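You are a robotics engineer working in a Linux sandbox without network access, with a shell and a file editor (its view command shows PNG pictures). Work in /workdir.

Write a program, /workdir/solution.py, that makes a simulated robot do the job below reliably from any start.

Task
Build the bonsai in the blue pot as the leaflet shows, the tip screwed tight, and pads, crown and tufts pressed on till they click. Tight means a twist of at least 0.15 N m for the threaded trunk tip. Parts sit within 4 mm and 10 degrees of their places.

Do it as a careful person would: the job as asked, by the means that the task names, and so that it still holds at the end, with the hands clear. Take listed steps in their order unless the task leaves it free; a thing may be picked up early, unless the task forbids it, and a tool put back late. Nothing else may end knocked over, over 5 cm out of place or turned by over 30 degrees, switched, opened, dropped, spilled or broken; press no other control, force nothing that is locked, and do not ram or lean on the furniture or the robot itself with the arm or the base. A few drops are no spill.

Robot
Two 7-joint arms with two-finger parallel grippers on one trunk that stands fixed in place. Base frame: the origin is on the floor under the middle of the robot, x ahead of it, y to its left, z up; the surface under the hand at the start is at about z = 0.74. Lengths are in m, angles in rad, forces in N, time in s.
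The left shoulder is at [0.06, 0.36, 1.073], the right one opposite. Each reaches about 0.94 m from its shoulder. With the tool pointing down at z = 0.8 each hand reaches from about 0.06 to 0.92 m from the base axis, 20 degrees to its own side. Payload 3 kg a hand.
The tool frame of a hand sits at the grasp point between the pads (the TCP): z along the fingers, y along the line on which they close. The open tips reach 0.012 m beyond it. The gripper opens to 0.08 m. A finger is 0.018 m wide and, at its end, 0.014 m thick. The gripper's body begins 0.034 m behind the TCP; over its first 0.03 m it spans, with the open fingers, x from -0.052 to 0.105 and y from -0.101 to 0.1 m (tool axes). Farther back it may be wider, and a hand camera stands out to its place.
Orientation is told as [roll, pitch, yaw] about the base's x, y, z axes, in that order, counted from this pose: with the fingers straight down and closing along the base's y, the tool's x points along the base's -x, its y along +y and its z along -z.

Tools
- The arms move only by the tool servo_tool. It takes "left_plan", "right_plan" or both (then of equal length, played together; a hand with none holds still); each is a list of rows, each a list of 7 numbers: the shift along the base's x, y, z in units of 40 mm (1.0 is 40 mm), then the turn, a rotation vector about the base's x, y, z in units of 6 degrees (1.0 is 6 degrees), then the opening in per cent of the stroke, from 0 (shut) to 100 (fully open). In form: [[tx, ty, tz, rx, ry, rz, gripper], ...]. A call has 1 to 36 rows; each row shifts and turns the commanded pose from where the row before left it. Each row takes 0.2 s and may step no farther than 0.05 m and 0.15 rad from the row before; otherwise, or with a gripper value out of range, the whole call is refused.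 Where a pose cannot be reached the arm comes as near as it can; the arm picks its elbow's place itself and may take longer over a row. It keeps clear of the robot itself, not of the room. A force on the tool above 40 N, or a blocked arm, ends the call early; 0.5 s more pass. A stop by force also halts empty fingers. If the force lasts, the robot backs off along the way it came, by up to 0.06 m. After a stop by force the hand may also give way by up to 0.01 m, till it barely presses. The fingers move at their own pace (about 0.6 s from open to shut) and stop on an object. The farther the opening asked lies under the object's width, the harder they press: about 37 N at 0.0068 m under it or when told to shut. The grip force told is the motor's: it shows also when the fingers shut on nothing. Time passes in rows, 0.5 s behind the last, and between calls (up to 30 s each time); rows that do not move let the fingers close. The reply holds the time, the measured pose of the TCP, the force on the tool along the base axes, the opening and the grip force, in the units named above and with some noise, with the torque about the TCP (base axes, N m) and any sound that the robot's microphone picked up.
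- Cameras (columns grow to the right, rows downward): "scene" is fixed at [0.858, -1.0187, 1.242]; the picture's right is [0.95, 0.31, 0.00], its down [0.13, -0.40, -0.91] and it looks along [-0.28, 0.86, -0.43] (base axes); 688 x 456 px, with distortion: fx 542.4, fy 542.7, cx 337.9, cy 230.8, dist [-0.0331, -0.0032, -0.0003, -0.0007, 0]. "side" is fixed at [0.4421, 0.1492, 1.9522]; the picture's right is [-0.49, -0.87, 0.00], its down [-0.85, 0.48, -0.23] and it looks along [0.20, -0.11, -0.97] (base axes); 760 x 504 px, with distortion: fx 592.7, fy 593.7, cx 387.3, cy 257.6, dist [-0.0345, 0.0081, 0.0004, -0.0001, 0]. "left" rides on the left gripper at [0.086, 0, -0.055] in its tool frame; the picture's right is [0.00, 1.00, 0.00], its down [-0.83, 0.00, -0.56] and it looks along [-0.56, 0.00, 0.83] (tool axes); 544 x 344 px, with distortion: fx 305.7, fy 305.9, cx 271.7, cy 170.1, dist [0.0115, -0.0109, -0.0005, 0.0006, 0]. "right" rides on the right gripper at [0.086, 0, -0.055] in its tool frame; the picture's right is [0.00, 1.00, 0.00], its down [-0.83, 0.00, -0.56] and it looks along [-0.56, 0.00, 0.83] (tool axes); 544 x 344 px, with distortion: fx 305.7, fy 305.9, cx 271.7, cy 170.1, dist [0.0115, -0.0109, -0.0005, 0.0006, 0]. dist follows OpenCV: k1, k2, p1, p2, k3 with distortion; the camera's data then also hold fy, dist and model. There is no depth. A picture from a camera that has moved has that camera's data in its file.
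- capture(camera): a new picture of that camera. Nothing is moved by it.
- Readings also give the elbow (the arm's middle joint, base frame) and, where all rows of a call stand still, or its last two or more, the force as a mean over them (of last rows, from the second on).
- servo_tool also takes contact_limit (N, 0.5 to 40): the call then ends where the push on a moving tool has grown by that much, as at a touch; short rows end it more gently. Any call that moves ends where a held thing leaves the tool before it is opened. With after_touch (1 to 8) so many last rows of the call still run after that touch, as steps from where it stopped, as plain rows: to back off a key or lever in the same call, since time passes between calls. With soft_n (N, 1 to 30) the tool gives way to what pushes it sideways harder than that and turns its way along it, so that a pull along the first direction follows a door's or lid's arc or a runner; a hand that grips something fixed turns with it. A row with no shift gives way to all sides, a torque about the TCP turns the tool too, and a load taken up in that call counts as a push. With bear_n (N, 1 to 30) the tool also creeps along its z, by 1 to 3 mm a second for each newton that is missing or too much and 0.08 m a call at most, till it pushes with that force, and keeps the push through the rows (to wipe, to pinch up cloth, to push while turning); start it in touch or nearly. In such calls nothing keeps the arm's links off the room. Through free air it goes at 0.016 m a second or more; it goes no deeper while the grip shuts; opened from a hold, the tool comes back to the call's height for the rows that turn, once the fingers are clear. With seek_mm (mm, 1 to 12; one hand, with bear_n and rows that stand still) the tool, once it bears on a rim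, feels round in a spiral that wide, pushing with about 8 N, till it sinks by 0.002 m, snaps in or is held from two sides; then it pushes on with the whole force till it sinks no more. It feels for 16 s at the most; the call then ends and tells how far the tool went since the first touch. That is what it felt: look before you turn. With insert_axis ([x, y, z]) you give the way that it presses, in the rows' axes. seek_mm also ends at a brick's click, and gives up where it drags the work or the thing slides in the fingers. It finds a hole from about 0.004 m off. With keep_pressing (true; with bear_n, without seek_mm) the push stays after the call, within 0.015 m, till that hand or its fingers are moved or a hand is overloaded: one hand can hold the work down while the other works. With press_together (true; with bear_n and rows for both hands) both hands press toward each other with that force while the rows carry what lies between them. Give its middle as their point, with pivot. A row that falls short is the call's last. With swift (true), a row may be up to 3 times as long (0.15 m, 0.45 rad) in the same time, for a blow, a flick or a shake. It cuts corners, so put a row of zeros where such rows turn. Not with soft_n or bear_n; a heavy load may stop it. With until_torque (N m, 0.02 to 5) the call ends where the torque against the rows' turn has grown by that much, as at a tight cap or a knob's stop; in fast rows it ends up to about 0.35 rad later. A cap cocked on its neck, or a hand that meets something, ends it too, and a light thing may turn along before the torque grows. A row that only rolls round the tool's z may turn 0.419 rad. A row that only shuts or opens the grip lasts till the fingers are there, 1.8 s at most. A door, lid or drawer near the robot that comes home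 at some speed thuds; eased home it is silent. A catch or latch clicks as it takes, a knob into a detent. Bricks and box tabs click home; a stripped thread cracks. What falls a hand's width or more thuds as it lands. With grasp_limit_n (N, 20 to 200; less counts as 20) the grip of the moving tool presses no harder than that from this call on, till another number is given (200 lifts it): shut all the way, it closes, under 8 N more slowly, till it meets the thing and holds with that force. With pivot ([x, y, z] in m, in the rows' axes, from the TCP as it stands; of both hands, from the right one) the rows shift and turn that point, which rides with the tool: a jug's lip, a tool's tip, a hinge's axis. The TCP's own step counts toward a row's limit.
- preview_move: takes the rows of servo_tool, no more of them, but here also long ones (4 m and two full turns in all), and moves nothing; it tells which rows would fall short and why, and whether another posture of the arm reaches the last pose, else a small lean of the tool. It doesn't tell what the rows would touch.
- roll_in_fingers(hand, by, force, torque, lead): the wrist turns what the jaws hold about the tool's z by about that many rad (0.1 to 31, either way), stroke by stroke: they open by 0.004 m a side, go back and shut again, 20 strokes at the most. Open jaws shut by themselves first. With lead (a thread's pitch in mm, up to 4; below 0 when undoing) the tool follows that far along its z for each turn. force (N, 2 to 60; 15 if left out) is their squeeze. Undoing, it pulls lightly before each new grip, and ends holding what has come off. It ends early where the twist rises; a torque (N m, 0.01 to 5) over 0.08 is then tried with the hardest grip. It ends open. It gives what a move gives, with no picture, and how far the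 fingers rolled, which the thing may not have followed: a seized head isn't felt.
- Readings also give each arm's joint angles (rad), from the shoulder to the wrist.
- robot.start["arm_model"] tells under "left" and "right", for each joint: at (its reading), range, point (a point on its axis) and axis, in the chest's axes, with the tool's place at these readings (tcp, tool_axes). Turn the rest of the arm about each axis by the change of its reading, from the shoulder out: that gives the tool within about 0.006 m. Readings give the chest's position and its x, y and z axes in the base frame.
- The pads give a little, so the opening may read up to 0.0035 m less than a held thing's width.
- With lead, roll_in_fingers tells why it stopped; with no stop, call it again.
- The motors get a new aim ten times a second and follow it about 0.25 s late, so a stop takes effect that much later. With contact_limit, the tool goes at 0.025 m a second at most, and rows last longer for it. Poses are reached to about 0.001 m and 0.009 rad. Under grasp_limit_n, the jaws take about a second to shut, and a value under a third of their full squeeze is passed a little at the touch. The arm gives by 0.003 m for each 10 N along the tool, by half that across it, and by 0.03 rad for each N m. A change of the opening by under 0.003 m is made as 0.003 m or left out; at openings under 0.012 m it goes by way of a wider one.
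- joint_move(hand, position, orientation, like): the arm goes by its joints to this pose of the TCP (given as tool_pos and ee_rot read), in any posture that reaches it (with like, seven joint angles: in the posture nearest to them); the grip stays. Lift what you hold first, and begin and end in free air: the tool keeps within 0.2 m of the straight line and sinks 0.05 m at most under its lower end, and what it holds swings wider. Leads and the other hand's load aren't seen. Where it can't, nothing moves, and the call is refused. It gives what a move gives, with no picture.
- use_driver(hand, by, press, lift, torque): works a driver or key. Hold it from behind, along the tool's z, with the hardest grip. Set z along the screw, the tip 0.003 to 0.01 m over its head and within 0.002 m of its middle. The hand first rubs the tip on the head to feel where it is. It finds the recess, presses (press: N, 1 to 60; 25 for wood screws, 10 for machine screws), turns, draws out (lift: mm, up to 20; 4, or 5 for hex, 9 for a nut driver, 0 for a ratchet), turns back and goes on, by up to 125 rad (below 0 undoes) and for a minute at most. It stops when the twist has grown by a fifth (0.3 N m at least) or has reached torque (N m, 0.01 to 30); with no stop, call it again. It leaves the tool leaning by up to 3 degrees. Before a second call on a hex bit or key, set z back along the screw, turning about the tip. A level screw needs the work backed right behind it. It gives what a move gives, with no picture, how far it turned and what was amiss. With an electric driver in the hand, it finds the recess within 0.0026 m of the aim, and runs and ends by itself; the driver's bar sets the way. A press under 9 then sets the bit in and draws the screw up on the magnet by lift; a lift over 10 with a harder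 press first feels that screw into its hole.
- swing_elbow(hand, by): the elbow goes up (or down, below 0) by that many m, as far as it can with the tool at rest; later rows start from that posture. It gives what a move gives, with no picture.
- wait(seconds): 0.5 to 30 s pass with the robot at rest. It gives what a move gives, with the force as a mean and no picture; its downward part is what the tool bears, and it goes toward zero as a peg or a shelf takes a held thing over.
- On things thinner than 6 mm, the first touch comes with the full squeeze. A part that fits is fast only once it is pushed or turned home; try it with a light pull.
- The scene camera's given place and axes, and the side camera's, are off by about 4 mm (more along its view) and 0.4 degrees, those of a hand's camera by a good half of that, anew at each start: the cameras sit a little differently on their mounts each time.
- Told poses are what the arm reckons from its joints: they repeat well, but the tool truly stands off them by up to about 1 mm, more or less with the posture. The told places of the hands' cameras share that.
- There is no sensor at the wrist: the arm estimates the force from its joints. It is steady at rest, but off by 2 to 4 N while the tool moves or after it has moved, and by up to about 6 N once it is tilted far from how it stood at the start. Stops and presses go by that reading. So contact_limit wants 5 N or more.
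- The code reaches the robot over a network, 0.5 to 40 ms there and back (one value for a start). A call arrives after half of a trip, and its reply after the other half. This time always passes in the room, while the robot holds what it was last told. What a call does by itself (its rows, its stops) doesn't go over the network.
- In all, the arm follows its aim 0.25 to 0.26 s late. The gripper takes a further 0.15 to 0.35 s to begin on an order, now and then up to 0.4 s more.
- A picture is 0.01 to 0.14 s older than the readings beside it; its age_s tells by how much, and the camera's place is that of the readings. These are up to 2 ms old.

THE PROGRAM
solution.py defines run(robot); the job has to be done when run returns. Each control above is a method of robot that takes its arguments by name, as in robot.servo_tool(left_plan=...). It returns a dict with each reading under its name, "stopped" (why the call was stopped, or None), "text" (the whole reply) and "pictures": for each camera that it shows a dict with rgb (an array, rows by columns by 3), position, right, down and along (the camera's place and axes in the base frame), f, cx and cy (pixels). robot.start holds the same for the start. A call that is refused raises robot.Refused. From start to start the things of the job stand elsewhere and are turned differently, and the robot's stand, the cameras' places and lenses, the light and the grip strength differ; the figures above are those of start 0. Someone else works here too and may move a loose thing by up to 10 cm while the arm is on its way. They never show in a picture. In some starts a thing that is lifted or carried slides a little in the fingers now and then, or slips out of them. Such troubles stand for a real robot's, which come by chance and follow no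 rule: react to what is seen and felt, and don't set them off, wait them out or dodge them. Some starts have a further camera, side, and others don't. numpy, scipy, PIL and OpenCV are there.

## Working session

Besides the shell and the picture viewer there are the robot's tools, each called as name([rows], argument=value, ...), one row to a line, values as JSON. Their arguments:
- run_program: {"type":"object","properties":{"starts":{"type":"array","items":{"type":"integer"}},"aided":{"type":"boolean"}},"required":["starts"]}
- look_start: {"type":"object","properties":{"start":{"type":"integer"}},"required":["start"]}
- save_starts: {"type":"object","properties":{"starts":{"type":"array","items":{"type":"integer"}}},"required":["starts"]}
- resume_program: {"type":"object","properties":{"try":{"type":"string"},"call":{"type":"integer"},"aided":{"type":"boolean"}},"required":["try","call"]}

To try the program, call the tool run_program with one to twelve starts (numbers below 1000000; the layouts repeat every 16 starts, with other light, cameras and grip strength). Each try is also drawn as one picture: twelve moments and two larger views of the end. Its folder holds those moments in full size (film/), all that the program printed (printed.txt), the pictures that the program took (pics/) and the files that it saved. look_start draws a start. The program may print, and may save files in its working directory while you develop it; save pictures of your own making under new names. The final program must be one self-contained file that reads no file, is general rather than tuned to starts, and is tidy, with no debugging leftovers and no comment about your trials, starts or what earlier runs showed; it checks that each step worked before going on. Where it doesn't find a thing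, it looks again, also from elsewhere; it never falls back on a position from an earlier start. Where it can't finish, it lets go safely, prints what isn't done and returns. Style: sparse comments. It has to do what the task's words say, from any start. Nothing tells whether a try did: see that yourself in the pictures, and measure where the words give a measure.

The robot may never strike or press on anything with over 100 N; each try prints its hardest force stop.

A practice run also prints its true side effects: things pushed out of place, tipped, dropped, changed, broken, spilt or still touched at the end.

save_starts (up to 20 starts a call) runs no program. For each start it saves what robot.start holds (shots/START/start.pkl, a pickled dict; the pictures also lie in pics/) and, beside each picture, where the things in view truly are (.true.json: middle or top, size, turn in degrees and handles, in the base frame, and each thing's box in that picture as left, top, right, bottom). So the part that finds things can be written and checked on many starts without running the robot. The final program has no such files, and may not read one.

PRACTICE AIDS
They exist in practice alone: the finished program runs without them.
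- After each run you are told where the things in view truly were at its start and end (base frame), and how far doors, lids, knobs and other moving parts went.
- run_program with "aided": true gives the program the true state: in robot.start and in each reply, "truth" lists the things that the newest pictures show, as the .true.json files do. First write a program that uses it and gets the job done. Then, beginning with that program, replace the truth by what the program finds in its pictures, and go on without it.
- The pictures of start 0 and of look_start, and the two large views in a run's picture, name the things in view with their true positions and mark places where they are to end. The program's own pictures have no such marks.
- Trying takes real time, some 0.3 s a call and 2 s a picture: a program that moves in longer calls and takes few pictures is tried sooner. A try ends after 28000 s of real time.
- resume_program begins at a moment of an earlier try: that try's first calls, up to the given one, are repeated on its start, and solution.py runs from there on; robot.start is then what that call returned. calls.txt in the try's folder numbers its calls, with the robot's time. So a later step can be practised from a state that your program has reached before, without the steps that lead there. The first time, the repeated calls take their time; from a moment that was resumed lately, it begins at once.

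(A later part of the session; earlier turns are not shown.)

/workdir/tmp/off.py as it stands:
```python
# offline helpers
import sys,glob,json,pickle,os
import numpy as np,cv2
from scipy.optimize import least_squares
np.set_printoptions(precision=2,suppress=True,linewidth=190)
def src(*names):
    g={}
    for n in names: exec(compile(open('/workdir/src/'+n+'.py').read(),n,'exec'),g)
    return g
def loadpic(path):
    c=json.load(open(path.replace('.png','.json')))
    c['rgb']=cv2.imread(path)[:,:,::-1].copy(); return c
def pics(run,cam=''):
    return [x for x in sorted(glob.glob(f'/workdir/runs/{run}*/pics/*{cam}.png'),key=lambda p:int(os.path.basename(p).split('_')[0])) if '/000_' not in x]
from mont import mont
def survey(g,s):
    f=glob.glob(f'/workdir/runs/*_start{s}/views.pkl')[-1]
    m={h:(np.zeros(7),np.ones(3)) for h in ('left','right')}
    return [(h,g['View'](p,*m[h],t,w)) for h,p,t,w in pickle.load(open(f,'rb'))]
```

```bash
cd /workdir; cat src/d_arm.py src/e_hand.py src/g_bench.py src/h_plan.py
```

```text
# ---------------------------------------------------------------- reach and clearance

class Chain:
    """An arm's kinematics, for many postures at once."""

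    def __init__(self, model, chest):
        self.at, self.range = np.array(model["at"]), np.array(model["range"])
        self.axis = unit(np.array(model["axis"]) @ chest[:3, :3].T)
        self.point = apply(chest, model["point"])
        self.tool = chest @ pose(Rotation.from_matrix(np.array(model["tool_axes"]).T).as_matrix(), model["tcp"])

    def forward(self, q):
        """Tool poses, and each joint's axis and a point on it."""
        T = np.tile(np.eye(4), (len(q), 1, 1))
        axes, points, step = np.zeros((len(q), 7, 3)), np.zeros((len(q), 7, 3)), T.copy()
        for j, (axis, point) in enumerate(zip(self.axis, self.point)):
            axes[:, j], points[:, j] = T[:, :3, :3] @ axis, T[:, :3, :3] @ point + T[:, :3, 3]
            step[:, :3, :3] = Rotation.from_rotvec(np.outer(q[:, j] - self.at[j], axis)).as_matrix()
            step[:, :3, 3] = point - step[:, :3, :3] @ point
            T = T @ step
        return T @ self.tool, axes, points

    def solve(self, goals, seed=None):
        """Postures for the goals with the elbow up, and how far each keeps from the joints' ends (below 0: missed)."""
        low, high = self.range.T
        q = np.tile(self.at if seed is None else seed, (len(goals), 1))
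        for _ in range(30):
            T, axes, points = self.forward(q)
            spin = Rotation.from_matrix(goals[:, :3, :3] @ T[:, :3, :3].transpose(0, 2, 1)).as_rotvec()
            miss = np.c_[goals[:, :3, 3] - T[:, :3, 3], 0.3 * spin]
            J = np.concatenate([np.cross(axes, T[:, None, :3, 3] - points), 0.3 * axes], -1)
            drift = -q * [0, 0, 0.3, 0, 0.05, 0, 0]
            rest = miss - np.einsum("nji,nj->ni", J, drift)
            step = drift + (J @ np.linalg.solve(J.transpose(0, 2, 1) @ J + 4e-4 * np.eye(6), rest[..., None]))[..., 0]
            q = q + step / np.maximum(np.abs(step[:, :6]).max(1, keepdims=True) / 0.35, 1)
            q[:, :6] = np.clip(q[:, :6], low[:6] + [0, 0, 0, STRAIGHT, 0, 0], high[:6])
        middle = (low[6] + high[6]) / 2
        q[:, 6] = (q[:, 6] - middle + np.pi) % (2 * np.pi) - np.pi + middle
        slack = np.minimum(q - low - [0, 0, 0, STRAIGHT, 0, 0, 0], high - q).min(1)
        missed = np.linalg.norm(miss, axis=1)
        return np.clip(q, low, high), np.where(missed < 0.002, slack, -missed)

    def links(self, q):
        """Balls that cover the wrist and the forearm."""
        _, axes, points = self.forward(q)
        wrist, elbow, side = points[:, 5], points[:, 3], axes[:, 5]
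        centres = [wrist + (elbow - wrist) * along + side * aside
                   for along in (0, 0.25, 0.5, 0.75) for aside in (-0.06, 0, 0.06)]
        return np.concatenate([np.stack(centres, 1), np.full((len(q), len(centres), 1), 0.057)], -1)


STRAIGHT = 0.42  # the elbow's reading, above its lower end, at full stretch
# The hand in the tool frame, as boxes (x0, x1, y0, y1, z0, z1) with a rounding radius, in mm.
HAND_BOXES = [(-20, 20, -101, 101, -45, -34, 0), (-27, 27, -102, 102, -60, -45, 0), (-32, 32, -103, 103, -107, -60, 0),
              (-53, -28, -16, 16, -85, -44, 0), (73, 106, -16, 16, -86, -50, 0), (28, 55, -8, 8, -102, -78, 0),
              (55, 80, -8, 8, -92, -68, 0), (-25, 25, -92, 92, -140, -107, 0), (0, 0, 0, 0, -215, -112, 46)]


def hand_boxes(width):
    y = width / 2 / MM
    fingers = [(-x, x, *sorted((s * (y + y0), s * (y + y1))), z0, z1, 0) for s in (-1, 1)
               for x, y0, y1, z0, z1 in ((9.5, 0, 15, -10, 12), (10, 4, 21, -20, -10), (11, 8, 27, -34, -20))]
    return np.array(fingers + HAND_BOXES, float) * MM


def placed(T, balls):
    return np.c_[apply(T, balls[:, :3]), balls[:, 3]]


def hand_gap(tools, width, balls, floor):
    """For each tool pose, the least distance from the hand to the balls and to the floor."""
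    boxes = hand_boxes(width)
    centre, half = (boxes[:, 1:6:2] + boxes[:, 0:6:2]) / 2, (boxes[:, 1:6:2] - boxes[:, 0:6:2]) / 2
    up = tools[:, 2, :3]
    lowest = (tools[:, 2, 3, None] + up @ centre.T - np.abs(up) @ half.T - boxes[:, 6]).min(1)
    gap = np.full(len(tools), 0.1)
    for i, T in enumerate(tools):
        local = (balls[:, :3] - T[:3, 3]) @ T[:3, :3]
        near = np.all(np.abs(local - [0.026, 0, -0.125]) < np.array([0.12, 0.145, 0.18]) + balls[:, 3:], 1)
        if near.any():
            outside = np.abs(local[near, None] - centre) - half
            depth = np.linalg.norm(np.maximum(outside, 0), axis=-1) + np.minimum(outside.max(-1), 0)
            gap[i] = (depth - boxes[:, 6] - balls[near, 3:]).min()
    return gap, lowest - floor


def ball_gap(movers, balls):
    """For each set of moving balls, its least distance to the fixed ones."""
    if not len(balls):
        return np.full(len(movers), 0.1)
    return np.array([(cdist(m[:, :3], balls[:, :3]) - m[:, 3:] - balls[:, 3]).min() for m in movers])


# ---------------------------------------------------------------- one arm with its hand and camera

FAST, SLOW, CREEP = 0.04, 0.005, 0.002  # m a row
TOUCH = 8.0
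OPEN = 0.08


class Trouble(Exception):
    """A step went wrong and has to be begun afresh."""


class Hand:
    def __init__(self, robot, name, readings):
        self.robot, self.name, self.readings = robot, name, readings
        chest = pose(np.array(robot.start["chest axes"]).T, robot.start["chest position"])
        self.chain = Chain(robot.start["arm_model"][name], chest)
        self.side = 1 if name == "left" else -1
        self.mount, self.gain = np.zeros(7), np.ones(3)
        self.aim, self.opening = self.tool, OPEN
        self.part, self.hold = None, None  # what is held, and its pose in the tool frame
        self.clicked = False
        self.camera = inverse(self.tool) @ self.view(robot.start["pictures"][name]).told

    @property
    def tool(self):
        R = Rotation.from_euler("xyz", self.readings[self.name + "_ee_rot"]).as_matrix()
        return pose(R @ DOWNWARD, self.readings[self.name + "_tool_pos"])

    @property
    def width(self):
        return self.readings[self.name + "_gripper_width"]

    @property
    def joints(self):
        return np.array(self.readings[self.name + "_joint angles"])

    def note(self, reply):
        self.readings.update(reply)
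        self.clicked |= any(sound in str(reply.get("heard")) for sound in ("snap", "click"))
        if reply["stopped"]:
            self.aim = self.tool
        return reply

    def play(self, steps, **options):
        rows = [[*map(float, d[:3] / 0.04), *map(float, np.degrees(d[3:]) / 6), float(100 * self.opening / OPEN)]
                for d in steps]
        for first in range(0, len(rows), 36):
            reply = self.note(self.robot.servo_tool(**{self.name + "_plan": rows[first:first + 36]}, **options))
            if reply["stopped"]:
                break
        return reply

    def follow(self, *legs, **options):
        """Goes straight from pose to pose; each leg is a pose and the length of its rows."""
        lag = difference(self.tool, self.aim)
        at, steps = nudged(self.aim, lag * (0.3 if norm(lag[:3]) < 0.002 else 1)), []
        for T, step in legs:
            d = difference(T, at)
            n = int(max(1, np.ceil(norm(d[:3]) / step), np.ceil(norm(d[3:]) / 0.14)))
            at, steps = T, steps + [d / n] * n
        self.aim = at
        return self.play(steps, **options)

    def go(self, T, step=FAST):
        if self.follow((T, step))["stopped"]:
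            raise Trouble(f"the {self.name} arm met something")

    def settle(self, T):
        for _ in range(3):
            self.go(T, 0.015)
            if norm(difference(self.tool, T)[:3]) < 0.0006:
                break

    def feel(self, T):
        """Goes to T slowly, ending at a touch; tells how far it stayed off."""
        way = T[:3, 3] - self.tool[:3, 3]
        near = [(shifted(T, -unit(way) * 0.014), SLOW)] if norm(way) > 0.018 else []
        self.follow(*near, (T, CREEP), contact_limit=TOUCH)
        return norm(T[:3, 3] - self.tool[:3, 3])

    def rise(self, by, step=0.015):
        self.go(shifted(self.tool, UP * by), step)

    def jaws(self, opening):
        self.opening = min(opening, OPEN)
        self.play([np.zeros(6)])

    def press(self, force, seek=0):
        """Bears straight down, feeling round for a hole if asked."""
        options = {"seek_mm": seek} if seek else {}
        self.play([np.zeros(6)] * (3 if seek else 7), bear_n=force, insert_axis=[0, 0, -1], **options)
        self.aim = self.tool

    def view(self, picture):
        return View(picture, self.mount, self.gain, self.tool, self.width, self.part and (self.part.kind, self.hold))

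    def look(self):
        return self.view(self.robot.capture(camera=self.name)["pictures"][self.name])

    def as_balls(self):
        """The hand and forearm as an obstacle to the other arm."""
        body = balls_at(apply(self.tool, [[0.02, y, z] for y in (-0.06, 0.06) for z in (-0.04, -0.12)]), 0.09)
        return np.vstack([body, self.chain.links(self.joints[None])[0]])

    def rate(self, tools, width, balls, floor, top):
        """The cost of coming down on each pose from `top` above it: tight room and joints near their ends count."""
        room, slack = np.full((2, len(tools)), 1.0)
        gap, height = hand_gap(tools, width, balls, floor)
        alive = np.flatnonzero((gap > 0.001) & (height > 0.0012))
        for rise in (0.005, top, *np.arange(0.018, top, 0.018)):
            if not len(alive):
                break
            poses = pose(None, UP * rise) @ tools[alive]
            room[alive] = np.minimum(room[alive], hand_gap(poses, width, balls, floor)[0])
            if rise in (0.005, top):
                postures, spare = self.chain.solve(poses)
                slack[alive] = np.minimum(slack[alive], spare)
                room[alive] = np.minimum(room[alive], self.arm_gap(postures, balls, floor))
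            alive = alive[(room[alive] > 0.001) & (slack[alive] > 0.12)]
        cost = np.full(len(tools), np.inf)
        cost[alive] = (0.8 * ramp(room, 0.006, 0.001) + 0.1 * ramp(room, 0.03, 0) + 0.7 * ramp(slack, 0.5, 0.12))[alive]
        return cost

    def arm_gap(self, postures, balls, floor):
        links = self.chain.links(postures)
        return np.minimum(ball_gap(links, balls[balls[:, 2] > floor + 0.03]), links[..., 2].min(1) - floor - 0.09) - 0.005

    def travel(self, goal, balls, floor):
        """Goes up, across by the joints and down, no higher than it takes to keep clear."""
        best = None
        for height in floor + np.arange(0.06, 0.45, 0.03):
            ends = np.array([shifted(T, UP * max(0, height - T[2, 3])) for T in (self.tool, goal)])
            first, last = self.chain.solve(ends[:1], self.joints)[0], self.chain.solve(ends[1:])[0]
            postures = first + np.linspace(0, 1, int(np.abs(last - first).max() / 0.03) + 3)[:, None] * (last - first)
            tools = self.chain.forward(postures)[0]
            room = np.min([*hand_gap(tools, self.width, balls, floor), self.arm_gap(postures, balls, floor)], 0)
            if self.part is not None:
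                load = np.array([placed(T @ self.hold, BALLS[self.part.kind]) for T in tools])
                room = np.minimum(room, np.minimum(ball_gap(load, balls), load[..., 2].min(1) - floor - 0.02))
            along = np.linalg.norm(tools[:, None, :3, 3] - ends[:, :3, 3], axis=-1).min(1)
            turned = np.minimum(*(np.abs(postures - q).max(1) for q in (first, last)))
            spare = (room - np.minimum(0.002 + 0.5 * along + 0.05 * turned, 0.022)).min()
            if best is None or spare > best[0]:
                best = spare, tools
            if spare > 0:
                break
        spare, tools = best
        if spare < -0.015:
            raise Trouble(f"no clear way for the {self.name} arm")
        self.run_through(tools, goal)

    def run_through(self, tools, goal):
        way = [tools[0]]
        for T, after in zip(tools[1:], tools[2:]):
            d = difference(after, way[-1])
            if norm(d[:3]) > FAST or norm(d[3:]) > 0.14:
                way.append(T)
        legs = [(way[0], 0.03)] + [(T, FAST) for T in way + [tools[-1]] * 2] + [(goal, 0.025)]
        if self.follow(*legs)["stopped"]:
            raise Trouble(f"the {self.name} arm met something")
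        if norm(difference(self.tool, goal)[:3]) > 0.003:
            self.go(goal)
        miss = difference(self.tool, goal)
        if norm(miss[:3]) > 0.006 or norm(miss[3:]) > 0.05:
            raise Trouble(f"the {self.name} arm fell short")


# ---------------------------------------------------------------- what is known of the bench

STAGE = (0.5, 0.0)


class Bench:
    def __init__(self):
        self.floor, self.pot = TABLE_HEIGHT, None
        self.table = self.leaflet = self.board = None
        self.fixtures = np.zeros((0, 4))
        self.loose, self.built = [], []

    def on_board(self, xy, margin=0.0):
        return self.board is not None and cv2.pointPolygonTest(
            np.float32(self.board), tuple(map(float, xy)), True) > -margin

    def floor_at(self, xy):
        return self.floor + BOARD_HEIGHT * self.on_board(xy)

    def balls(self, without=(), built=None):
        """All obstacles but the given loose parts; `built` looks ahead to a later stage."""
        parts = [placed(part.T, BALLS[part.kind]) for part in self.loose if part not in without]
        if self.pot is not None:
            parts += [placed(self.pot @ step.seat, BALLS[step.kind]) for step in built or self.built]
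            parts.append(placed(self.pot, POT_BALLS))
        return np.vstack([self.fixtures, *parts])

    def pot_model(self, only=None):
        """The pot with all that is built, or `only` one step's part in its own frame; the rest just hides things."""
        stack = sum(step.kind in SECTIONS for step in self.built)
        pieces = tray_pieces()
        if not any(step.kind == "tip" for step in self.built):
            pieces += rod_pieces(min(STUMP_TOP + SECTION_PITCH * stack, ROD_TOP - 1))
        if only:
            pieces = [(BLANK, points) for _, points in pieces]
        for step in self.built:
            shown = step is only if only else step.kind in SECTIONS
            swell = 1 if shown or step.kind in SECTIONS else 1.08
            pieces += [(material if shown else BLANK, points * swell + step.seat[:3, 3] / MM)
                       for material, points in part_pieces(step.kind)]
        return Model([(material, points - (only.seat[:3, 3] / MM if only else 0)) for material, points in pieces])

    def hidden(self, view, pot=False):
        """The mask of the hand, the leaflet and, if asked, the pot."""
        bodies = []
        if self.leaflet is not None:
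            bodies.append(np.vstack([self.leaflet, self.leaflet * [1, 1, 0] + UP * self.floor]))
        if pot:
            x, y = POT_HALF
            bodies += [apply(self.pot, box(-x, x, -y, y, 0, RIM_TOP) * MM), *self.pot_model().bodies(self.pot)]
        return view.mask(bodies)

    def map_fixtures(self, views):
        self.leaflet = find_leaflet(views, np.random.default_rng(0))
        hidden = [self.hidden(view) for view in views]
        self.table = find_table(views, hidden)
        self.board = find_board(Grid(*self.table), views, hidden)
        balls = [self.fixtures]
        if self.leaflet is not None:
            sides = [spaced(self.leaflet[i:i + 2], 0.02) for i in (0, 2)]
            lines = [*zip(*sides), *((p, [*p[:2], self.floor]) for side in sides for p in side)]
            balls += [balls_at(spaced(line, 0.02), 0.008) for line in lines]
        if self.board is not None:
            corners = np.c_[self.board, np.full(4, self.floor + BOARD_HEIGHT - 0.003)]
            balls.append(balls_at(spaced([*corners, corners[0]], 0.006), 0.0035))
            balls += [balls_at(spaced([p, p + corners[3] - corners[0]], 0.013), 0.003) for p in spaced(corners[:2], 0.013)]
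        self.fixtures = np.vstack(balls)

    def find_pot(self, views):
        hidden = [self.hidden(view) for view in views]
        rough = find_pot(Grid(*self.table), views, hidden)
        if rough is None:
            return False
        rough[2, 3] = self.floor
        near, masks = best_views(views, hidden, rough[:3, 3], 4)
        fits = [fit_pose(self.pot_model(), rough @ pose(yawed(flip)), near, doubt(0.006, 0.001, 0.002, 0.06),
                         (8, 6, 4, 3), hidden=masks) for flip in (0, np.pi)]
        self.pot = max(fits, key=lambda fit: fit.share(IN_MOSS, STEEL, BARK, DISC)).T
        return True

    def find_parts(self, views, wanted):
        low, high = self.table
        hidden = [self.hidden(view, pot=True) for view in views]
        self.loose = find_parts(Grid(low - 0.005, high - 0.01), views, hidden, self.floor_at, wanted)

    def free_spots(self, part, R, count=4):
        """Poses with that tilt on the bare table: roomy, and near the middle where both hands reach."""
        grid = Grid(*self.table)
        free = np.pad(np.ones(np.array(grid.xy.shape[:2]) - 2, np.uint8), 1)
        cells = np.int32(np.clip((self.balls([part])[:, :2] - grid.low) / CELL, 0, np.array(free.shape) - 1))
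        free[cells[:, 0], cells[:, 1]] = 0
        room = cv2.distanceTransform(free, cv2.DIST_L2, 5) * CELL
        places = grid.xy[::6, ::6].reshape(-1, 2)
        under_tree = ramp(np.linalg.norm(places - apply(self.pot, np.r_[ROD, 0] * MM)[:2], axis=1), 0.24, 0.16)
        spots = []
        for yaw in np.arange(12) * np.pi / 6:
            T = pose(yawed(yaw) @ R)
            points = apply(T, MODELS[part.kind].points[::5])
            cells = np.int32(np.clip((places[:, None] + points[:, :2] - grid.low) / CELL, 0, np.array(free.shape) - 1))
            least = room[cells[..., 0], cells[..., 1]].min(1)
            merit = np.minimum(least, 0.05) - (least < 0.018) - 0.1 * (np.linalg.norm(places - STAGE, axis=1) + under_tree)
            height = self.floor - apply(T, MODELS[part.kind].points)[:, 2].min()
            spots += [shifted(T, [*places[i], height]) for i in np.argsort(-merit)[:count * 3:3]]
        return np.array(spots)


# ---------------------------------------------------------------- choosing how to carry a part

# the height on a part's axis at which the pads close, and its width there, in mm
GRIPS = {"large rock": (19, 35), "medium rock": (15, 27.5), "small rock": (13, 22), "tuft": (9, 28), "pad": (9, 51.5),
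         "crown": (11, 53), "tip": (10, 26), "red": (14, 41), "yellow": (14, 37.5), "blue": (14, 35),
         "white": (14, 32), "orange": (14, 29.5)}
PLAY_TO_PICK, PLAY_TO_LEAVE = 0.011, 0.005
HIGH, LOW = 0.11, 0.045  # heights to look from
YAWS = np.array([pose(yawed(yaw)) for yaw in np.radians(np.arange(0, 360, 10))])


def width_of(kind):
    return GRIPS[kind][1] * MM


def grip_point(kind):
    height = GRIPS[kind][0]
    foot, top = np.array(SECTIONS[kind][:2])[:, :2] if kind in SECTIONS else np.zeros((2, 2))
    return np.r_[foot + (top - foot) * height / SECTION_HEIGHT, height] * MM


def holds(kind):
    """Poses of a part in the tool frame, each with its cost."""
    spins, leans = [0], (0, -15, 15, -30, 28, -45, 45, -60, 60, -75, 75, -90, 90, -105, 105)
    if kind in SECTIONS:
        # a slanted trunk would tip in jaws that close along its slant
        slant = np.subtract(*SECTIONS[kind][:2]) * [1, 1, 0]
        spins, leans = [yaw for yaw in range(36) if abs(YAWS[yaw, 1, :3] @ slant) < 1.8], (0, -15, 15, -28, -41)
    for lean in leans:
        # how far behind their tips the pads meet the part, and how far they are then raised along its axis
        for depth, raised in [(9.5, 0), (7, 0), (7, 2.5)] + [(7, 4.5)] * (abs(lean) > 20):
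            for spin in spins:
                R = turn([0, np.radians(lean), 0]) @ DOWNWARD @ YAWS[spin, :3, :3]
                cost = abs(lean) / 90 + (9.5 - depth + raised) / 12
                if kind in SECTIONS:
                    cost += 0.1 * abs(YAWS[spin, 1, :3] @ slant)
                yield cost, pose(R, UP * (12 - depth) * MM - R @ (grip_point(kind) + UP * raised * MM))


def drop_of(hold, entry):
    """How far a section is above its seat when the rod through it comes near the hand."""
    depths = np.arange(0.03, entry, 0.003)
    tools = np.array([shifted(inverse(hold), -UP * depth) for depth in depths]).reshape(-1, 4, 4)
    blocked = depths[hand_gap(tools, OPEN, balls_at([0, 0, 0], 0.0055), 0)[0] < 0.002]
    return entry - blocked[0] + 0.003 if len(blocked) else 0.0


def equivalents(kind, T):
    """The poses that a part cannot be told from."""
    if kind in SECTIONS:
        return T[None]
    return pose(yawed(heading(T[:3, 2])) @ turn([0, tilt_of(T), 0]), T[:3, 3]) @ YAWS


class Plan:
    """A hand, how it holds the part, the part's poses when taken and when seated, and its last slide."""

    def __init__(self, cost, hand, hold, start, goal, drop):
        self.cost, self.hand, self.hold, self.start, self.goal, self.drop = cost, hand, hold, start, goal, drop


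def plan_carry(hands, balls, floor, part, goals, entry=0.0):
    """The cheapest way to take a part to one of the goals, or None."""
    kind, width, starts = part.kind, width_of(part.kind), equivalents(part.kind, part.T)
    twigs = placed(part.T, twig_balls(kind)) if kind in SECTIONS else np.zeros((0, 4))
    options = [(cost + drop / 0.05, hold, drop) for cost, hold in holds(kind)
               for drop in [drop_of(hold, entry) if kind in SECTIONS else 0.0]]
    best = Plan(np.inf, *[None] * 5)
    for cost, hold, drop in sorted(options, key=lambda option: option[0]):
        for hand in hands:
            if cost > best.cost - 0.1:
                return best
            take = hand.rate(starts @ inverse(hold), width + PLAY_TO_PICK, np.vstack([balls, twigs]), floor, HIGH)
            if cost + take.min() < best.cost:
                tools = pose(None, UP * drop) @ goals @ inverse(hold)
                leave = hand.rate(tools, width + PLAY_TO_LEAVE, balls, floor, entry - drop + HIGH)
                total = cost + take.min() + leave.min()
                if total < best.cost:
                    best = Plan(total, hand, hold, starts[take.argmin()], goals[leave.argmin()], drop)
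    return best if best.hand else None
```

```bash
cd /workdir; cat src/i_job.py
```

```text
# ---------------------------------------------------------------- the job

SURVEY = [(0.40, 0.42, -22), (0.58, 0.42, -18), (0.62, 0.42, 12), (0.62, 0.24, 12), (0.62, 0.08, -15), (0.40, 0.10, -22)]
SURVEY_HEIGHT = 0.34
ATTEMPTS = 5


class Builder:
    def __init__(self, robot):
        readings = dict(robot.start)
        self.hands = [Hand(robot, name, readings) for name in HANDS]
        self.bench, self.steps = Bench(), leaflet_steps()

    # -- getting about

    def other(self, hand):
        return self.hands[hand is self.hands[0]]

    def park(self, hand):
        home = facing((0.33, hand.side * 0.48, self.bench.floor + SURVEY_HEIGHT))
        if norm(difference(hand.tool, home)) > 0.02:
            hand.travel(home, self.bench.balls(), self.bench.floor)

    def move(self, hand, goal):
        self.park(self.other(hand))
        hand.travel(goal, np.vstack([self.bench.balls(), self.other(hand).as_balls()]), self.bench.floor)

    # -- looking

    def survey(self):
        views = {hand: [] for hand in self.hands}
        for hand in self.hands:
            for x, y, pitch in SURVEY:
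                self.move(hand, facing((x, hand.side * y, self.bench.floor + SURVEY_HEIGHT), 0, pitch))
                views[hand].append(hand.look())
            hand.gain[:] = 1 / table_colour(views[hand])
        return sum(views.values(), [])

    def look_round(self, hand, point, distance, count):
        """Pictures of a point from reachable poses that differ as much as they can."""
        bench, sight = self.bench, apply(hand.camera, UP * distance)
        tools = [facing((0, 0, 0), yaw, pitch) for yaw in range(0, 360, 20) for pitch in (-35, -15, 10)]
        tools = np.array([shifted(T, point - apply(T, sight)) for T in tools])
        tools = tools[hand.rate(tools, OPEN, bench.balls() + [0, 0, 0, 0.015], bench.floor + 0.1, 0) < 0.6]
        chosen = []
        while len(chosen) < min(count, len(tools)):
            chosen.append(max(tools, key=lambda T: min(norm(difference(T, U)[3:]) for U in chosen or tools[:1])))
        views = []
        for T in sorted(chosen, key=lambda T: hand.chain.solve(T[None])[0][0, 6]):
            self.move(hand, T)
            views.append(hand.look())
        return views

    def take_stock(self):
        """Finds the pot and all loose parts afresh."""
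        bench, first = self.bench, self.bench.pot is None
        views = self.survey()
        if first:
            bench.map_fixtures(views)
        if not bench.find_pot(views):
            raise Trouble("the pot was not found")
        if first:
            near = sum((self.look_round(hand, apply(bench.pot, UP * 0.08), 0.23, 4) for hand in self.hands[::-1]), [])
            near += [view for view in views if view.inside(view.project(bench.pot[:3, 3]), 30)]
            bench.pot = fit_pose(bench.pot_model(), bench.pot, near, doubt(0.005, 0.003, 0.003, 0.05), (8, 6, 4, 3, 2, 2),
                                 hidden=[bench.hidden(view) for view in near],
                                 mounts=[hand.mount for hand in self.hands]).T
            bench.floor = bench.pot[2, 3]
        bench.find_parts(views, {step.kind for step in self.steps if step not in bench.built})

    def refit_part(self, part, views):
        T, lying = part.T, tilt_of(part.T) > 0.1
        if part.kind in SECTIONS or lying:
            spread = doubt(0.004, 0.003, 0.06, 0.1)
        else:
            spread = doubt(0.004, 0.0005, 0.005, 0.001)
        fit = fit_pose(MODELS[part.kind], T, views, spread, (10, 6, 4, 3),
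                       hidden=[self.bench.hidden(view, pot=True) for view in views])
        if fit.share() < 0.4:
            raise Trouble(f"the {part.kind} is not where it was")
        part.T = fit.T if part.kind in SECTIONS else untwisted(fit.T, T)

    def refit_seat(self, step, views):
        """The pose of a step's seat as these pictures show it."""
        bench, hidden = self.bench, [self.bench.hidden(view) for view in views]
        fit = fit_pose(bench.pot_model(), bench.pot, views, doubt(0.0015, 0.0004, 0.001, 0.015), (8, 5, 3, 2), hidden=hidden)
        if fit.seen and fit.share() < 0.35:
            raise Trouble("the pot is not where it was")
        bench.pot = pose(yawed(heading(fit.T[:3, 0])), [*fit.T[:2, 3], bench.floor])
        if step.on is None:
            return fit.T @ step.seat
        fit = fit_pose(bench.pot_model(step.on), fit.T @ step.on.seat, views, doubt(0.0007, 0.0007, 0.006, 0.03),
                       (8, 5, 3, 2), hidden=hidden)
        return fit.T @ inverse(step.on.seat) @ step.seat

    def refit_hold(self, hand, view):
        """Corrects the held part's pose in the fingers."""
        kind = hand.part.kind
        spread = [0.002, 0.001, 0.002, 0.02, 0.06, 0.02] if kind in SECTIONS else [0.001, 0.001, 0.0005, 0.01, 0.02, 0.01]
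        fit = fit_pose(MODELS[kind], hand.hold, [view.from_tool()], np.array(spread), (10, 6, 4, 3))
        hand.hold = fit.T if kind in SECTIONS else untwisted(fit.T, hand.hold)

    # -- carrying

    def plan(self, part, goals, entry=0.0, balls=None):
        balls = self.bench.balls([part]) if balls is None else balls
        return plan_carry(self.hands, balls, self.bench.floor, part, goals, entry)

    def take(self, part, plan):
        hand, width = plan.hand, width_of(part.kind)
        part.T, views = plan.start, []
        hand.opening = width + PLAY_TO_PICK
        self.move(hand, shifted(part.T @ inverse(plan.hold), UP * HIGH))
        for height in (LOW, 0):
            views.append(hand.look())
            self.refit_part(part, views)
            tool = part.T @ inverse(plan.hold)
            hand.settle(shifted(tool, UP * max(height, 0.03)))
        if hand.feel(tool) > 0.003:
            raise Trouble(f"the fingers met something beside the {part.kind}")
        hand.settle(tool)
        hand.jaws(0)
        if not width - 0.006 < hand.width < width + 0.003:
            hand.jaws(width + PLAY_TO_PICK)
            raise Trouble(f"the grip missed the {part.kind}")
        hand.part, hand.hold = part, inverse(hand.tool) @ part.T
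        self.bench.loose.remove(part)
        hand.rise(0.04, 0.008)

    def leave(self, hand, rise):
        hand.jaws(width_of(hand.part.kind) + PLAY_TO_LEAVE)
        hand.part = None
        hand.rise(rise, 0.01)

    def set_down(self, hand, goal):
        part, tool = hand.part, goal @ inverse(hand.hold)
        self.move(hand, shifted(tool, UP * LOW))
        hand.feel(shifted(tool, -UP * 0.001))
        part.T = hand.tool @ hand.hold
        self.bench.loose.append(part)
        self.leave(hand, LOW)

    def move_aside(self, part):
        """Takes a part to a free spot, upright if it can; tells whether it did."""
        for R in (np.eye(3), part.T[:3, :3]):
            plan = self.plan(part, self.bench.free_spots(part, R))
            if plan:
                self.take(part, plan)
                self.set_down(plan.hand, plan.goal)
                return True
        return False

    def make_room(self):
        """Moves aside the parts that the growing tree would hem in."""
        bench, last = self.bench, {step.kind: i for i, step in enumerate(self.steps)}
        for part in [part for part in bench.loose if norm(part.T[:3, 3] - bench.pot[:3, 3]) < 0.3]:
            turn_ = last[part.kind]
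            gone = [part] + [other for other in bench.loose if last[other.kind] < turn_]
            step = self.steps[turn_]
            if step not in bench.built and not self.plan(part, equivalents(part.kind, bench.pot @ step.seat), step.entry,
                                                         bench.balls(gone, self.steps[:turn_])):
                self.move_aside(part)

    def fetch(self, step):
        """Picks up a part for the step, moving it or its neighbours aside where one grasp won't do."""
        bench = self.bench
        for _ in range(4):
            seats = equivalents(step.kind, bench.pot @ step.seat)
            parts = sorted((part for part in bench.loose if part.kind == step.kind),
                           key=lambda part: norm(part.T[:3, 3] - seats[0, :3, 3]))
            if not parts:
                raise Trouble(f"no {step.kind} was found")
            for part in parts[:3]:
                plan = self.plan(part, seats, step.entry)
                if plan:
                    self.take(part, plan)
                    return plan
            around = sorted(bench.loose, key=lambda part: norm(part.T[:3, 3] - parts[0].T[:3, 3]))
            if not any(map(self.move_aside, around[:3])):
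                break
        raise Trouble(f"no grasp takes the {step.kind} to its place")

    # -- assembling

    def bring(self, step, plan):
        """Takes the held part to just above its entry; returns the part's pose when seated."""
        hand, views = plan.hand, []
        offset = inverse(self.bench.pot @ step.seat) @ plan.goal
        self.move(hand, shifted(plan.goal @ inverse(hand.hold), UP * (step.entry + HIGH)))
        for height in (LOW, 0.004):
            views.append(hand.look())
            if len(views) == 1:
                self.refit_hold(hand, views[0])
                views[0].load = step.kind, hand.hold
            goal = self.refit_seat(step, views) @ offset
            hand.settle(shifted(goal @ inverse(hand.hold), UP * (step.entry + height)))
        return goal

    @staticmethod
    def lower(hand, goal, by):
        """Lowers the held part till it touches or is `by` above the goal; returns its height above the goal."""
        hand.feel(shifted(hand.aim, UP * (by - height_over(hand, goal))))
        return height_over(hand, goal)

    def seat_rock(self, hand, step, goal):
        self.lower(hand, goal, -0.003)
        for seek in (0, 3, 5):
            if height_over(hand, goal) > 0.0025:
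                hand.press(10, seek)
        if height_over(hand, goal) > 0.003:
            raise Trouble(f"the {step.name} did not find its hollow")

    def press_on(self, hand, step, goal):
        hand.clicked = False
        self.lower(hand, goal, -0.002)
        for force in (19, 24, 29):
            if not hand.clicked:
                hand.press(force, seek=4 * (height_over(hand, goal) > 0.004))
        if not hand.clicked:
            raise Trouble(f"the {step.name} did not click")

    def thread(self, hand, step, goal, drop):
        depth = drop or -0.002
        for _ in range(3):
            if self.lower(hand, goal, depth) < drop + 0.003:
                return
            hand.press(9, seek=3)
        raise Trouble(f"the {step.name} did not slide down the rod")

    def stand_tip(self, hand, step, goal):
        if self.lower(hand, goal, 0.003) > step.entry - 0.0025:
            hand.press(8, seek=3)
        if height_over(hand, goal) > step.entry - 0.0025:
            raise Trouble("the tip did not find the stud")

    def screw_tip(self, step):
        bench = self.bench
        part = Part("tip", shifted(bench.pot @ step.seat, UP * 0.004))
        tools = part.T @ YAWS @ inverse(pose(DOWNWARD, UP * 0.017))
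        costs = [hand.rate(tools, 0.045, bench.balls(), bench.floor, HIGH) for hand in self.hands]
        hand, cost = min(zip(self.hands, costs), key=lambda pair: np.sort(pair[1])[:18].clip(0, 3).sum())
        tool = tools[cost.argmin()]
        hand.opening = 0.04
        self.move(hand, shifted(tool, UP * LOW))
        seat = self.refit_seat(step, [hand.look()])
        tool[:2, 3] = seat[:2, 3]
        hand.settle(shifted(tool, UP * 0.03))
        hand.feel(tool)
        hand.settle(tool)
        hand.jaws(0)
        if not 0.02 < hand.width < 0.029:
            hand.jaws(0.04)
            raise Trouble("the tip is not on the stud")
        tight = 0
        for _ in range(8):
            reply = hand.note(hand.robot.roll_in_fingers(hand=hand.name, by=28, lead=1.5, torque=0.22))
            hand.aim, hand.opening = hand.tool, hand.width
            tight = tight + 1 if "twist" in str(reply["stopped"]) else 0
            if tight >= 2 and reply["fingers rolled"] < 4:
                hand.rise(LOW)
                return
        raise Trouble("the tip did not get tight")

    def do(self, step):
        plan = self.fetch(step)
        hand, goal = plan.hand, self.bring(step, plan)
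        if step.kind in HOLLOWS:
            self.seat_rock(hand, step, goal)
        elif step.kind in SECTIONS:
            self.thread(hand, step, goal, plan.drop)
        elif step.kind == "tip":
            self.stand_tip(hand, step, goal)
        else:
            self.press_on(hand, step, goal)
        self.leave(hand, step.entry - plan.drop + LOW)
        self.bench.built.append(step)
        if step.kind == "tip":
            self.screw_tip(step)

    def free_hands(self):
        """Backs both hands out and lays down what they still hold."""
        bench = self.bench
        for hand in self.hands:
            if hand.part and hand.width < width_of(hand.part.kind) - 0.008:
                hand.part = None
            if not hand.part:
                hand.jaws(max(hand.width, 0.03))
            hand.rise(max(0.0, min(0.15, bench.floor + 0.3 - hand.tool[2, 3])))
            if hand.part:
                part = hand.part
                spots = np.vstack([bench.free_spots(part, R) for R in (np.eye(3), part.T[:3, :3])])
                costs = hand.rate(spots @ inverse(hand.hold), hand.width + 0.01, bench.balls(), bench.floor, LOW)
                self.set_down(hand, spots[costs.argmin()])

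    def build(self):
        fresh = False
        for step in self.steps:
            for _ in range(ATTEMPTS):
                try:
                    if not fresh:
                        self.free_hands()
                        self.take_stock()
                        self.make_room()
                        fresh = True
                    self.do(step)
                    break
                except Trouble as trouble:
                    print(f"{step.name}: {trouble}")
                    fresh = False
            else:
                break
        self.free_hands()
        for hand in self.hands:
            self.park(hand)
        missing = [step.name for step in self.steps if step not in self.bench.built]
        print("Not done: " + ", ".join(missing) if missing else "The bonsai is built.")


def height_over(hand, goal):
    return (hand.tool @ hand.hold)[2, 3] - goal[2, 3]


def run(robot):
    Builder(robot).build()
```

```bash
cd /workdir; cat src/f_find.py; cat tmp/p1.py tmp/p3.py tmp/viz.py tmp/mont.py
```

```text
# ---------------------------------------------------------------- finding things on the table

CELL = 0.0025
TABLE_HEIGHT, BOARD_HEIGHT = 0.74, 0.009
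TIP_LEAN = np.radians(112)  # the tip rests on its taper


class Grid:
    """A patch of the table seen from above."""

    def __init__(self, low, high):
        self.low = np.array(low, float)
        self.xy = np.stack(np.meshgrid(*(np.arange(a, b, CELL) for a, b in zip(low, high)), indexing="ij"), -1)

    def at(self, z):
        return np.dstack([self.xy, np.full(self.xy.shape[:2], z)])

    def fuse(self, views, hidden, z, *names):
        """The named colours at height z, averaged over the views; near, steep views count most."""
        points = self.at(z)
        total, weights = np.zeros((len(names), *points.shape[:2])), np.full(points.shape[:2], 1e-6)
        for view, mask in zip(views, hidden):
            uv, way = view.project(points), view.camera[:3, 3] - points
            weight = view.inside(uv) * (1 - view.sample(uv, np.float32(mask)))
            weight = weight * (0.3 * way[..., 2] / (way ** 2).sum(-1)) ** 3
            for layer, name in zip(total, names):
                layer += weight * view.sample(uv, view.layer(name))
            weights += weight
        return total / weights

    def peaks(self, score, least, apart):
        """The cells of a score's peaks, the highest first."""
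        score, found = score.copy(), []
        while score.max() > least and len(found) < 16:
            best = np.unravel_index(score.argmax(), score.shape)
            found.append(best)
            score[np.linalg.norm(self.xy - self.xy[best], axis=-1) < apart] = 0
        return found


def disc_mean(image, radius):
    n = int(radius / CELL) + 1
    kernel = ramp(np.hypot(*np.mgrid[-n:n + 1, -n:n + 1]), radius / CELL + 0.5, radius / CELL - 0.5)
    return cv2.filter2D(image, -1, kernel / kernel.sum())


def largest_patch(mask):
    _, labels, stats, _ = cv2.connectedComponentsWithStats(np.uint8(mask))
    return labels == 1 + stats[1:, cv2.CC_STAT_AREA].argmax() if mask.any() else mask


def table_colour(views):
    points = Grid((0.45, -0.45), (0.85, 0.45)).at(TABLE_HEIGHT)
    pixels = np.vstack([view.sample(uv)[view.inside(uv)] for view in views for uv in [view.project(points)]])
    pixels = pixels[(pixels.mean(1) > 0.8 * np.median(pixels.mean(1))) & (pixels[:, 2] > 0.6 * pixels[:, 0])]
    return np.median(pixels[pixels.max(1) <= max(250, np.percentile(pixels.max(1), 15))], axis=0)


def find_table(views, hidden):
    """The table top's least and greatest x and y."""
    grid = Grid((0.1, -0.95), (1.05, 0.95))
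    top = largest_patch(disc_mean(grid.fuse(views, hidden, TABLE_HEIGHT, "table")[0], 0.005) > 0.5)
    rows, columns = (np.flatnonzero(top.sum(axis) > 0.25 * top.sum(axis).max()) for axis in (1, 0))
    return grid.xy[rows[0], columns[0]], grid.xy[rows[-1], columns[-1]]


def find_board(grid, views, hidden):
    """The outline of the wooden board, or None."""
    patch = largest_patch(disc_mean(grid.fuse(views, hidden, TABLE_HEIGHT + BOARD_HEIGHT, "board")[0], 0.005) > 0.5)
    if patch.sum() * CELL ** 2 < 0.015:
        return None
    return cv2.boxPoints(cv2.minAreaRect(np.float32(grid.xy[patch] / MM))) * MM


def find_leaflet(views, rng):
    """The corners of the leaning leaflet, from features matched between pictures, or None."""
    sift, points = cv2.SIFT_create(), [np.zeros((0, 3))]
    features = [sift.detectAndCompute(cv2.resize(np.uint8(v.rgb[..., 1]), None, fx=2, fy=2), None) for v in views]
    for (a, (keys_a, looks_a)), (b, (keys_b, looks_b)) in combinations(zip(views, features), 2):
        if min(len(keys_a), len(keys_b)) < 2:
            continue
        matches = [m for m, n in cv2.BFMatcher().knnMatch(looks_a, looks_b, k=2) if m.distance < 0.8 * n.distance]
        if not matches:
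            continue
        ray_a = a.rays(np.array([keys_a[m.queryIdx].pt for m in matches]) / 2 - 0.25)
        ray_b = b.rays(np.array([keys_b[m.trainIdx].pt for m in matches]) / 2 - 0.25)
        base, normal = b.camera[:3, 3] - a.camera[:3, 3], np.cross(ray_a, ray_b)
        depth = (np.cross(base, ray_b) * normal).sum(1) / ((normal ** 2).sum(1) + 1e-9)
        good = (np.abs(unit(normal) @ base) < 0.004) & (np.linalg.norm(normal, axis=1) > 0.15) & (depth > 0.1)
        points.append((a.camera[:3, 3] + ray_a * depth[:, None])[good])
    points = np.vstack(points)
    points = points[(np.abs(points[:, 2] - TABLE_HEIGHT - 0.16) < 0.14) & (np.abs(points[:, 0] - 0.9) < 0.35)]
    best = []
    for _ in range(600 if len(points) > 20 else 0):
        p = rng.choice(points, 3, replace=False)
        normal = unit(np.cross(p[1] - p[0], p[2] - p[0]))
        if 0.3 < abs(normal[2]) < 0.8:
            best = max(best, points[np.abs((points - p[0]) @ normal) < 0.005], key=len)
    if len(best) < 20:
        return None
    middle = best.mean(0)
    normal = np.linalg.svd(best - middle, full_matrices=False)[2][2]
    across = unit(np.cross(UP, normal))
    upward = np.cross(normal, across)
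    low, high = np.percentile((best - middle) @ across, [1, 99])
    margin = max(0.02, (LEAFLET_WIDTH - high + low) / 2 + 0.005)
    foot = middle - upward * (middle[2] - TABLE_HEIGHT) / upward[2]
    return np.array([foot + across * side + upward * up for side in (low - margin, high + margin) for up in (0, 0.32)])


def find_pot(grid, views, hidden):
    """The pot's rough pose from its blue rim round green moss, up to half a turn, or None."""
    rim, moss = np.float32(grid.fuse(views, hidden, TABLE_HEIGHT + RIM_TOP * MM, "rim", "leaf"))
    rim, n = disc_mean(rim, 0.004), int(0.13 / CELL)
    offsets = np.dstack(np.mgrid[-n:n + 1, -n:n + 1]) * CELL
    best = 0.55, None
    for yaw in np.radians(np.arange(0, 180, 3)):
        edge = (np.abs(offsets @ yawed(yaw)[:2, :2]) - np.array(POT_HALF) * MM + 0.003).max(-1)
        score = sum(cv2.filter2D(image, -1, kernel / kernel.sum(), borderType=cv2.BORDER_CONSTANT) for image, kernel in
                    ((rim, np.abs(edge) < 0.003), (moss, np.abs(edge + 0.015) < 0.008)))
        if score.max() > best[0]:
            place = grid.xy[np.unravel_index(score.argmax(), score.shape)]
            best = score.max(), pose(yawed(yaw), [*place, TABLE_HEIGHT])
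    return best[1]


def best_views(views, hidden, point, count=3):
    """The nearest, steepest views that show the point, with their masks."""
    around = point + ring(0, 0, 0, 0.02, 6)

    def merit(pair):
        view, mask = pair
        uv, way = view.project(around), view.camera[:3, 3] - point
        return np.mean(view.inside(uv) * (1 - view.sample(uv, np.float32(mask)))) ** 3 * way[2] / (way @ way)

    return tuple(map(list, zip(*sorted(zip(views, hidden), key=merit, reverse=True)[:count])))


def doubt(across, height, tilt, yaw):
    return np.array([across, across, height, tilt, tilt, yaw])


def fit_best(kind, starts, views, hidden, spread, reaches=(5, 3, 2)):
    return max((fit_pose(MODELS[kind], T, views, spread, reaches, hidden=hidden) for T in starts), key=Fit.share)


def section_starts(name, disc, views, hidden, floor):
    """The likeliest poses of a section whose disc is at that point, by how well its twigs lie on bark."""
    _, top, _, twigs = SECTIONS[name]
    middle = np.array([*top[:2], SECTION_HEIGHT]) * MM
    spine = np.vstack([twig_line(nodes)[0][2:] for nodes in twigs]) * MM - middle
    leans = [np.zeros(3), *ring(0, 0, 0, 0.17, 6), *ring(0, 0, 0, 0.34, 10)]
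    turns = np.array([yawed(yaw) @ turn(lean) for yaw in np.radians(np.arange(0, 360, 4)) for lean in leans])
    points = disc + spine @ turns.transpose(0, 2, 1)
    score = -20 * np.maximum(floor - points[..., 2].min(1), 0) + turns[:, 2, 2]
    for view, mask in zip(views, hidden):
        uv = view.project(points)
        seen = view.inside(uv) * (1 - view.sample(uv, np.float32(mask)))
        lines = cv2.GaussianBlur(view.layer("bark"), (0, 0), 1) - cv2.GaussianBlur(view.layer("bark"), (0, 0), 8)
        score += 1.5 * (seen * (view.sample(uv, lines) - 0.05)).mean(1)
    return [pose(R, disc - R @ middle) for R in turns[np.argsort(-score)[:3]]]


def resting(kind, xy, floor, tilt=0.0, yaw=0.0):
    """The pose of a round part with its middle over xy."""
    R, points = yawed(yaw) @ turn([0, tilt, 0]), MODELS[kind].points
    middle = R @ UP * PROFILES[kind][-1][0] * 0.45 * MM
    return pose(R, [*(xy - middle[:2]), floor - (points @ R[2]).min()])


class Part:
    def __init__(self, kind, T):
        self.kind, self.T = kind, T


def find_parts(grid, views, hidden, floor_at, wanted):
    """The loose parts of the wanted kinds."""
    floor = floor_at(grid.low)
    leaf, lime, tuft, stone, bark = grid.fuse(views, hidden, floor + 0.014, "leaf", "lime", "tuft", "stone", "bark")
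    parts = []
    for cell in grid.peaks(disc_mean(leaf, 0.022), 0.5, 0.04):
        kind = "crown" if disc_mean(lime, 0.018)[cell] > 0.55 else "pad"
        parts.append(Part(kind, resting(kind, grid.xy[cell], floor_at(grid.xy[cell]))))
    parts += [Part("tuft", resting("tuft", grid.xy[cell], floor_at(grid.xy[cell])))
              for cell in grid.peaks(disc_mean(tuft, 0.012) - disc_mean(tuft, 0.035), 0.35, 0.025)]

    names = [name for name in SECTIONS if name in wanted]
    for name, colour in zip(names, grid.fuse(views, hidden, floor + 0.03, *names)):
        score = disc_mean(colour, SECTIONS[name][2] * MM) * ramp(disc_mean(bark, 0.03), 0.02, 0.1)
        fits = []
        for cell in grid.peaks(score - disc_mean(colour, 0.03), 0.15, 0.03)[:3]:
            disc = np.r_[grid.xy[cell], floor_at(grid.xy[cell]) + SECTION_HEIGHT * MM]
            near = best_views(views, hidden, disc)
            fits.append(fit_best(name, section_starts(name, disc, *near, floor), *near, doubt(0.005, 0.005, 0.2, 0.1)))
        parts += [Part(name, fit.T) for fit in sorted(fits, key=Fit.share)[-1:] if fit.share() > 0.45]

    def unclaimed(colour, radius, least):
        taken = np.vstack([[9, 9, 9, 0]] + [placed(part.T, BALLS[part.kind]) for part in parts])
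        cells = grid.peaks(disc_mean(colour, radius) - disc_mean(colour, 0.035), least, 0.025)
        return [cell for cell in cells if np.linalg.norm(taken[:, :2] - grid.xy[cell], axis=1).min() > 0.007]

    def fit_at(cell, kind, postures, spread):
        xy = grid.xy[cell]
        return fit_best(kind, [resting(kind, xy, floor_at(xy), *posture) for posture in postures],
                        *best_views(views, hidden, np.r_[xy, floor]), spread, (6, 5, 3, 2))

    if "tip" in wanted:
        postures = [(0, 0)] + [(TIP_LEAN, yaw) for yaw in np.radians(np.arange(0, 360, 30))]
        fits = [fit_at(cell, "tip", postures, doubt(0.004, 0.002, 0.1, 0.3)) for cell in unclaimed(bark, 0.011, 0.25)[:4]]
        parts += [Part("tip", fit.T) for fit in sorted(fits, key=Fit.share)[-1:] if fit.share() > 0.45]

    rocks, cells = [kind for kind in HOLLOWS if kind in wanted], unclaimed(stone, 0.009, 0.25)[:6]
    if rocks and cells:
        fits = [[fit_at(cell, kind, [(0, 0)], doubt(0.004, 0.0005, 0.01, 0.001)) for kind in rocks] for cell in cells]
        radii = np.sqrt([disc_mean(stone, 0.022)[cell] for cell in cells]) * 23
        merit = np.array([[fit.share() for fit in row] for row in fits]) - 2 * np.abs(
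            np.log(radii[:, None] / [HOLLOWS[kind][2] for kind in rocks]))
        parts += [Part(rocks[k], fits[i][k].T) for i, k in zip(*linear_sum_assignment(-merit)) if merit[i, k] > 0]
    return parts
from off import *
g=src('a_base','b_models','c_view','d_arm','e_hand','f_find','g_bench','h_plan'); globals().update(g)
def load(run):
    d,start=pickle.load(open(glob.glob(f'/workdir/runs/{run}*/bench.pkl')[-1],'rb'))
    b=Bench(); b.__dict__.update(d); b.loose=[Part(*p) for p in d['loose']]
    start['pictures']=pickle.load(open('/workdir/shots/0/start.pkl','rb'))['pictures']
    class R: pass
    R.start=start; rd=dict(start)
    return b,[Hand(R,n,rd) for n in HANDS]
if __name__=='__main__':
  b,hands=load('019'); steps=leaflet_steps()
  part=[p for p in b.loose if p.kind=='tuft' and p.T[0,3]>.8][0]; balls=b.balls(part)
  print(b.leaflet)
  for lean in (0,-15,-30,-45,15,28):
    R=turn([0,np.radians(lean),0])@DOWNWARD; hold=pose(R,UP*5*MM-R@(grip_point('tuft')+UP*4.5*MM))
    tools=equivalents('tuft',part.T)@inverse(hold)
    gap,h=hand_gap(tools,.039,balls,b.floor)
    print(lean,h[0]*1e3,'gap',(gap*1e3).round().astype(int).tolist())
    for hand in hands:
        q,s=hand.chain.solve(tools); print('    ',hand.name,(s*100).round().astype(int).tolist())
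from p1 import *
import time
RUNS={0:'019_start0',3:'021_start3',7:'021_start7',15:'023_start63',**{s%16:f'022_start{s}' for s in (49,50,52,53,54,56,57,58,59,60,61,62)}}
if __name__=='__main__':
  for L in map(int,sys.argv[1:]):
    b,hands=load(RUNS[L]); steps=leaflet_steps(); out=[]
    from collections import Counter
    c=Counter(p.kind for p in b.loose); lack={k:n-c[k] for k,n in Counter(s.kind for s in steps).items() if c[k]!=n}
    for part in b.loose:
        hold_ok=None
        for cost,hold in sorted(holds(part.kind),key=lambda e:e[0]):
            balls=b.balls([p for p in b.loose])
            if any(h.rate(equivalents(part.kind,part.T)@inverse(hold),width_of(part.kind)+PLAY_TO_PICK,balls,b.floor,.11).min()<9 for h in hands): hold_ok=cost; break
        if hold_ok is None or hold_ok>0.6: out.append((part.kind,(part.T[:2,3]*1e3).round().tolist(),hold_ok and round(hold_ok,2)))
    seats=[]
    for i,s in enumerate(steps):
        balls=b.balls(b.loose,steps[:i]); ok=None
        for cost,hold in sorted(holds(s.kind),key=lambda e:e[0]):
            drop=drop_of(hold,s.entry) if s.kind in SECTIONS else 0
            if any(h.rate(pose(None,UP*drop)@equivalents(s.kind,b.pot@s.seat)@inverse(hold),width_of(s.kind)+PLAY_TO_LEAVE,balls,b.floor,.11+s.entry-drop).min()<9 for h in hands): ok=cost; break
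        if ok is None or ok>0.6: seats.append((i,s.kind,((b.pot@s.seat)[:2,3]*1e3).round().tolist(),ok and round(ok,2)))
    print(L,'pot',(b.pot[:2,3]*1e3).round(),round(np.degrees(heading(b.pot[:3,0]))),'lack',lack,'hard picks',out,'hard seats',seats,flush=True)
import numpy as np,cv2
def overlay(g,view,model,T,hidden=None,size=110,k=3,centre=None):
    o=g['outline'](view,model,T,hidden,1.5)
    c=view.project(g['apply'](T,(model.points.min(0)+model.points.max(0))/2) if centre is None else centre)
    x0,y0=(int(v) for v in np.round(np.clip(c-size/2,-size,1000)))
    im=cv2.copyMakeBorder(np.uint8(np.clip(view.rgb[...,::-1],0,255)),size,1200,size,1200,0)[y0+size:y0+2*size,x0+size:x0+2*size]
    im=cv2.resize(im,None,fx=k,fy=k,interpolation=cv2.INTER_CUBIC)
    if o is not None:
        a,b,bl,n,m=o; uv=view.project(g['apply'](T,model.points[a]+(model.points[b]-model.points[a])*bl[:,None]))
        for p in (uv-[x0,y0]+.5)*k-.5:
            if 0<=p[0]<size*k-1 and 0<=p[1]<size*k-1: im[int(p[1]+.5),int(p[0]+.5)]=(255,255,0)
    return im
import cv2,numpy as np,glob,sys,os
def mont(ims,cols,out='/workdir/tmp/a.png',labels=None):
    h=max(i.shape[0] for i in ims);w=max(i.shape[1] for i in ims)
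    rows=(len(ims)+cols-1)//cols
    o=np.zeros((rows*h,cols*w,3),np.uint8)
    for k,i in enumerate(ims):
        i=i.copy()
        if labels: cv2.putText(i,str(labels[k]),(3,14),0,0.5,(255,255,0),1)
        o[k//cols*h:k//cols*h+i.shape[0],k%cols*w:k%cols*w+i.shape[1]]=i
    cv2.imwrite(out,o)
if __name__=='__main__':
    d=sys.argv[1]; a,b=int(sys.argv[2]),int(sys.argv[3]); cols=int(sys.argv[4]); k=float(sys.argv[5]) if len(sys.argv)>5 else 1
    f=[x for x in sorted(glob.glob(d+'/pics/*.png')) if '000_' not in x][a:b]
    ims=[cv2.imread(x) for x in f]
    if len(sys.argv)>6:
        x0,y0,x1,y1=map(int,sys.argv[6].split(',')); ims=[i[y0:y1,x0:x1] for i in ims]
    ims=[cv2.resize(i,None,fx=k,fy=k,interpolation=cv2.INTER_CUBIC if k>1 else cv2.INTER_AREA) for i in ims]
    mont(ims,cols,labels=[os.path.basename(x)[:-4] for x in f])
```

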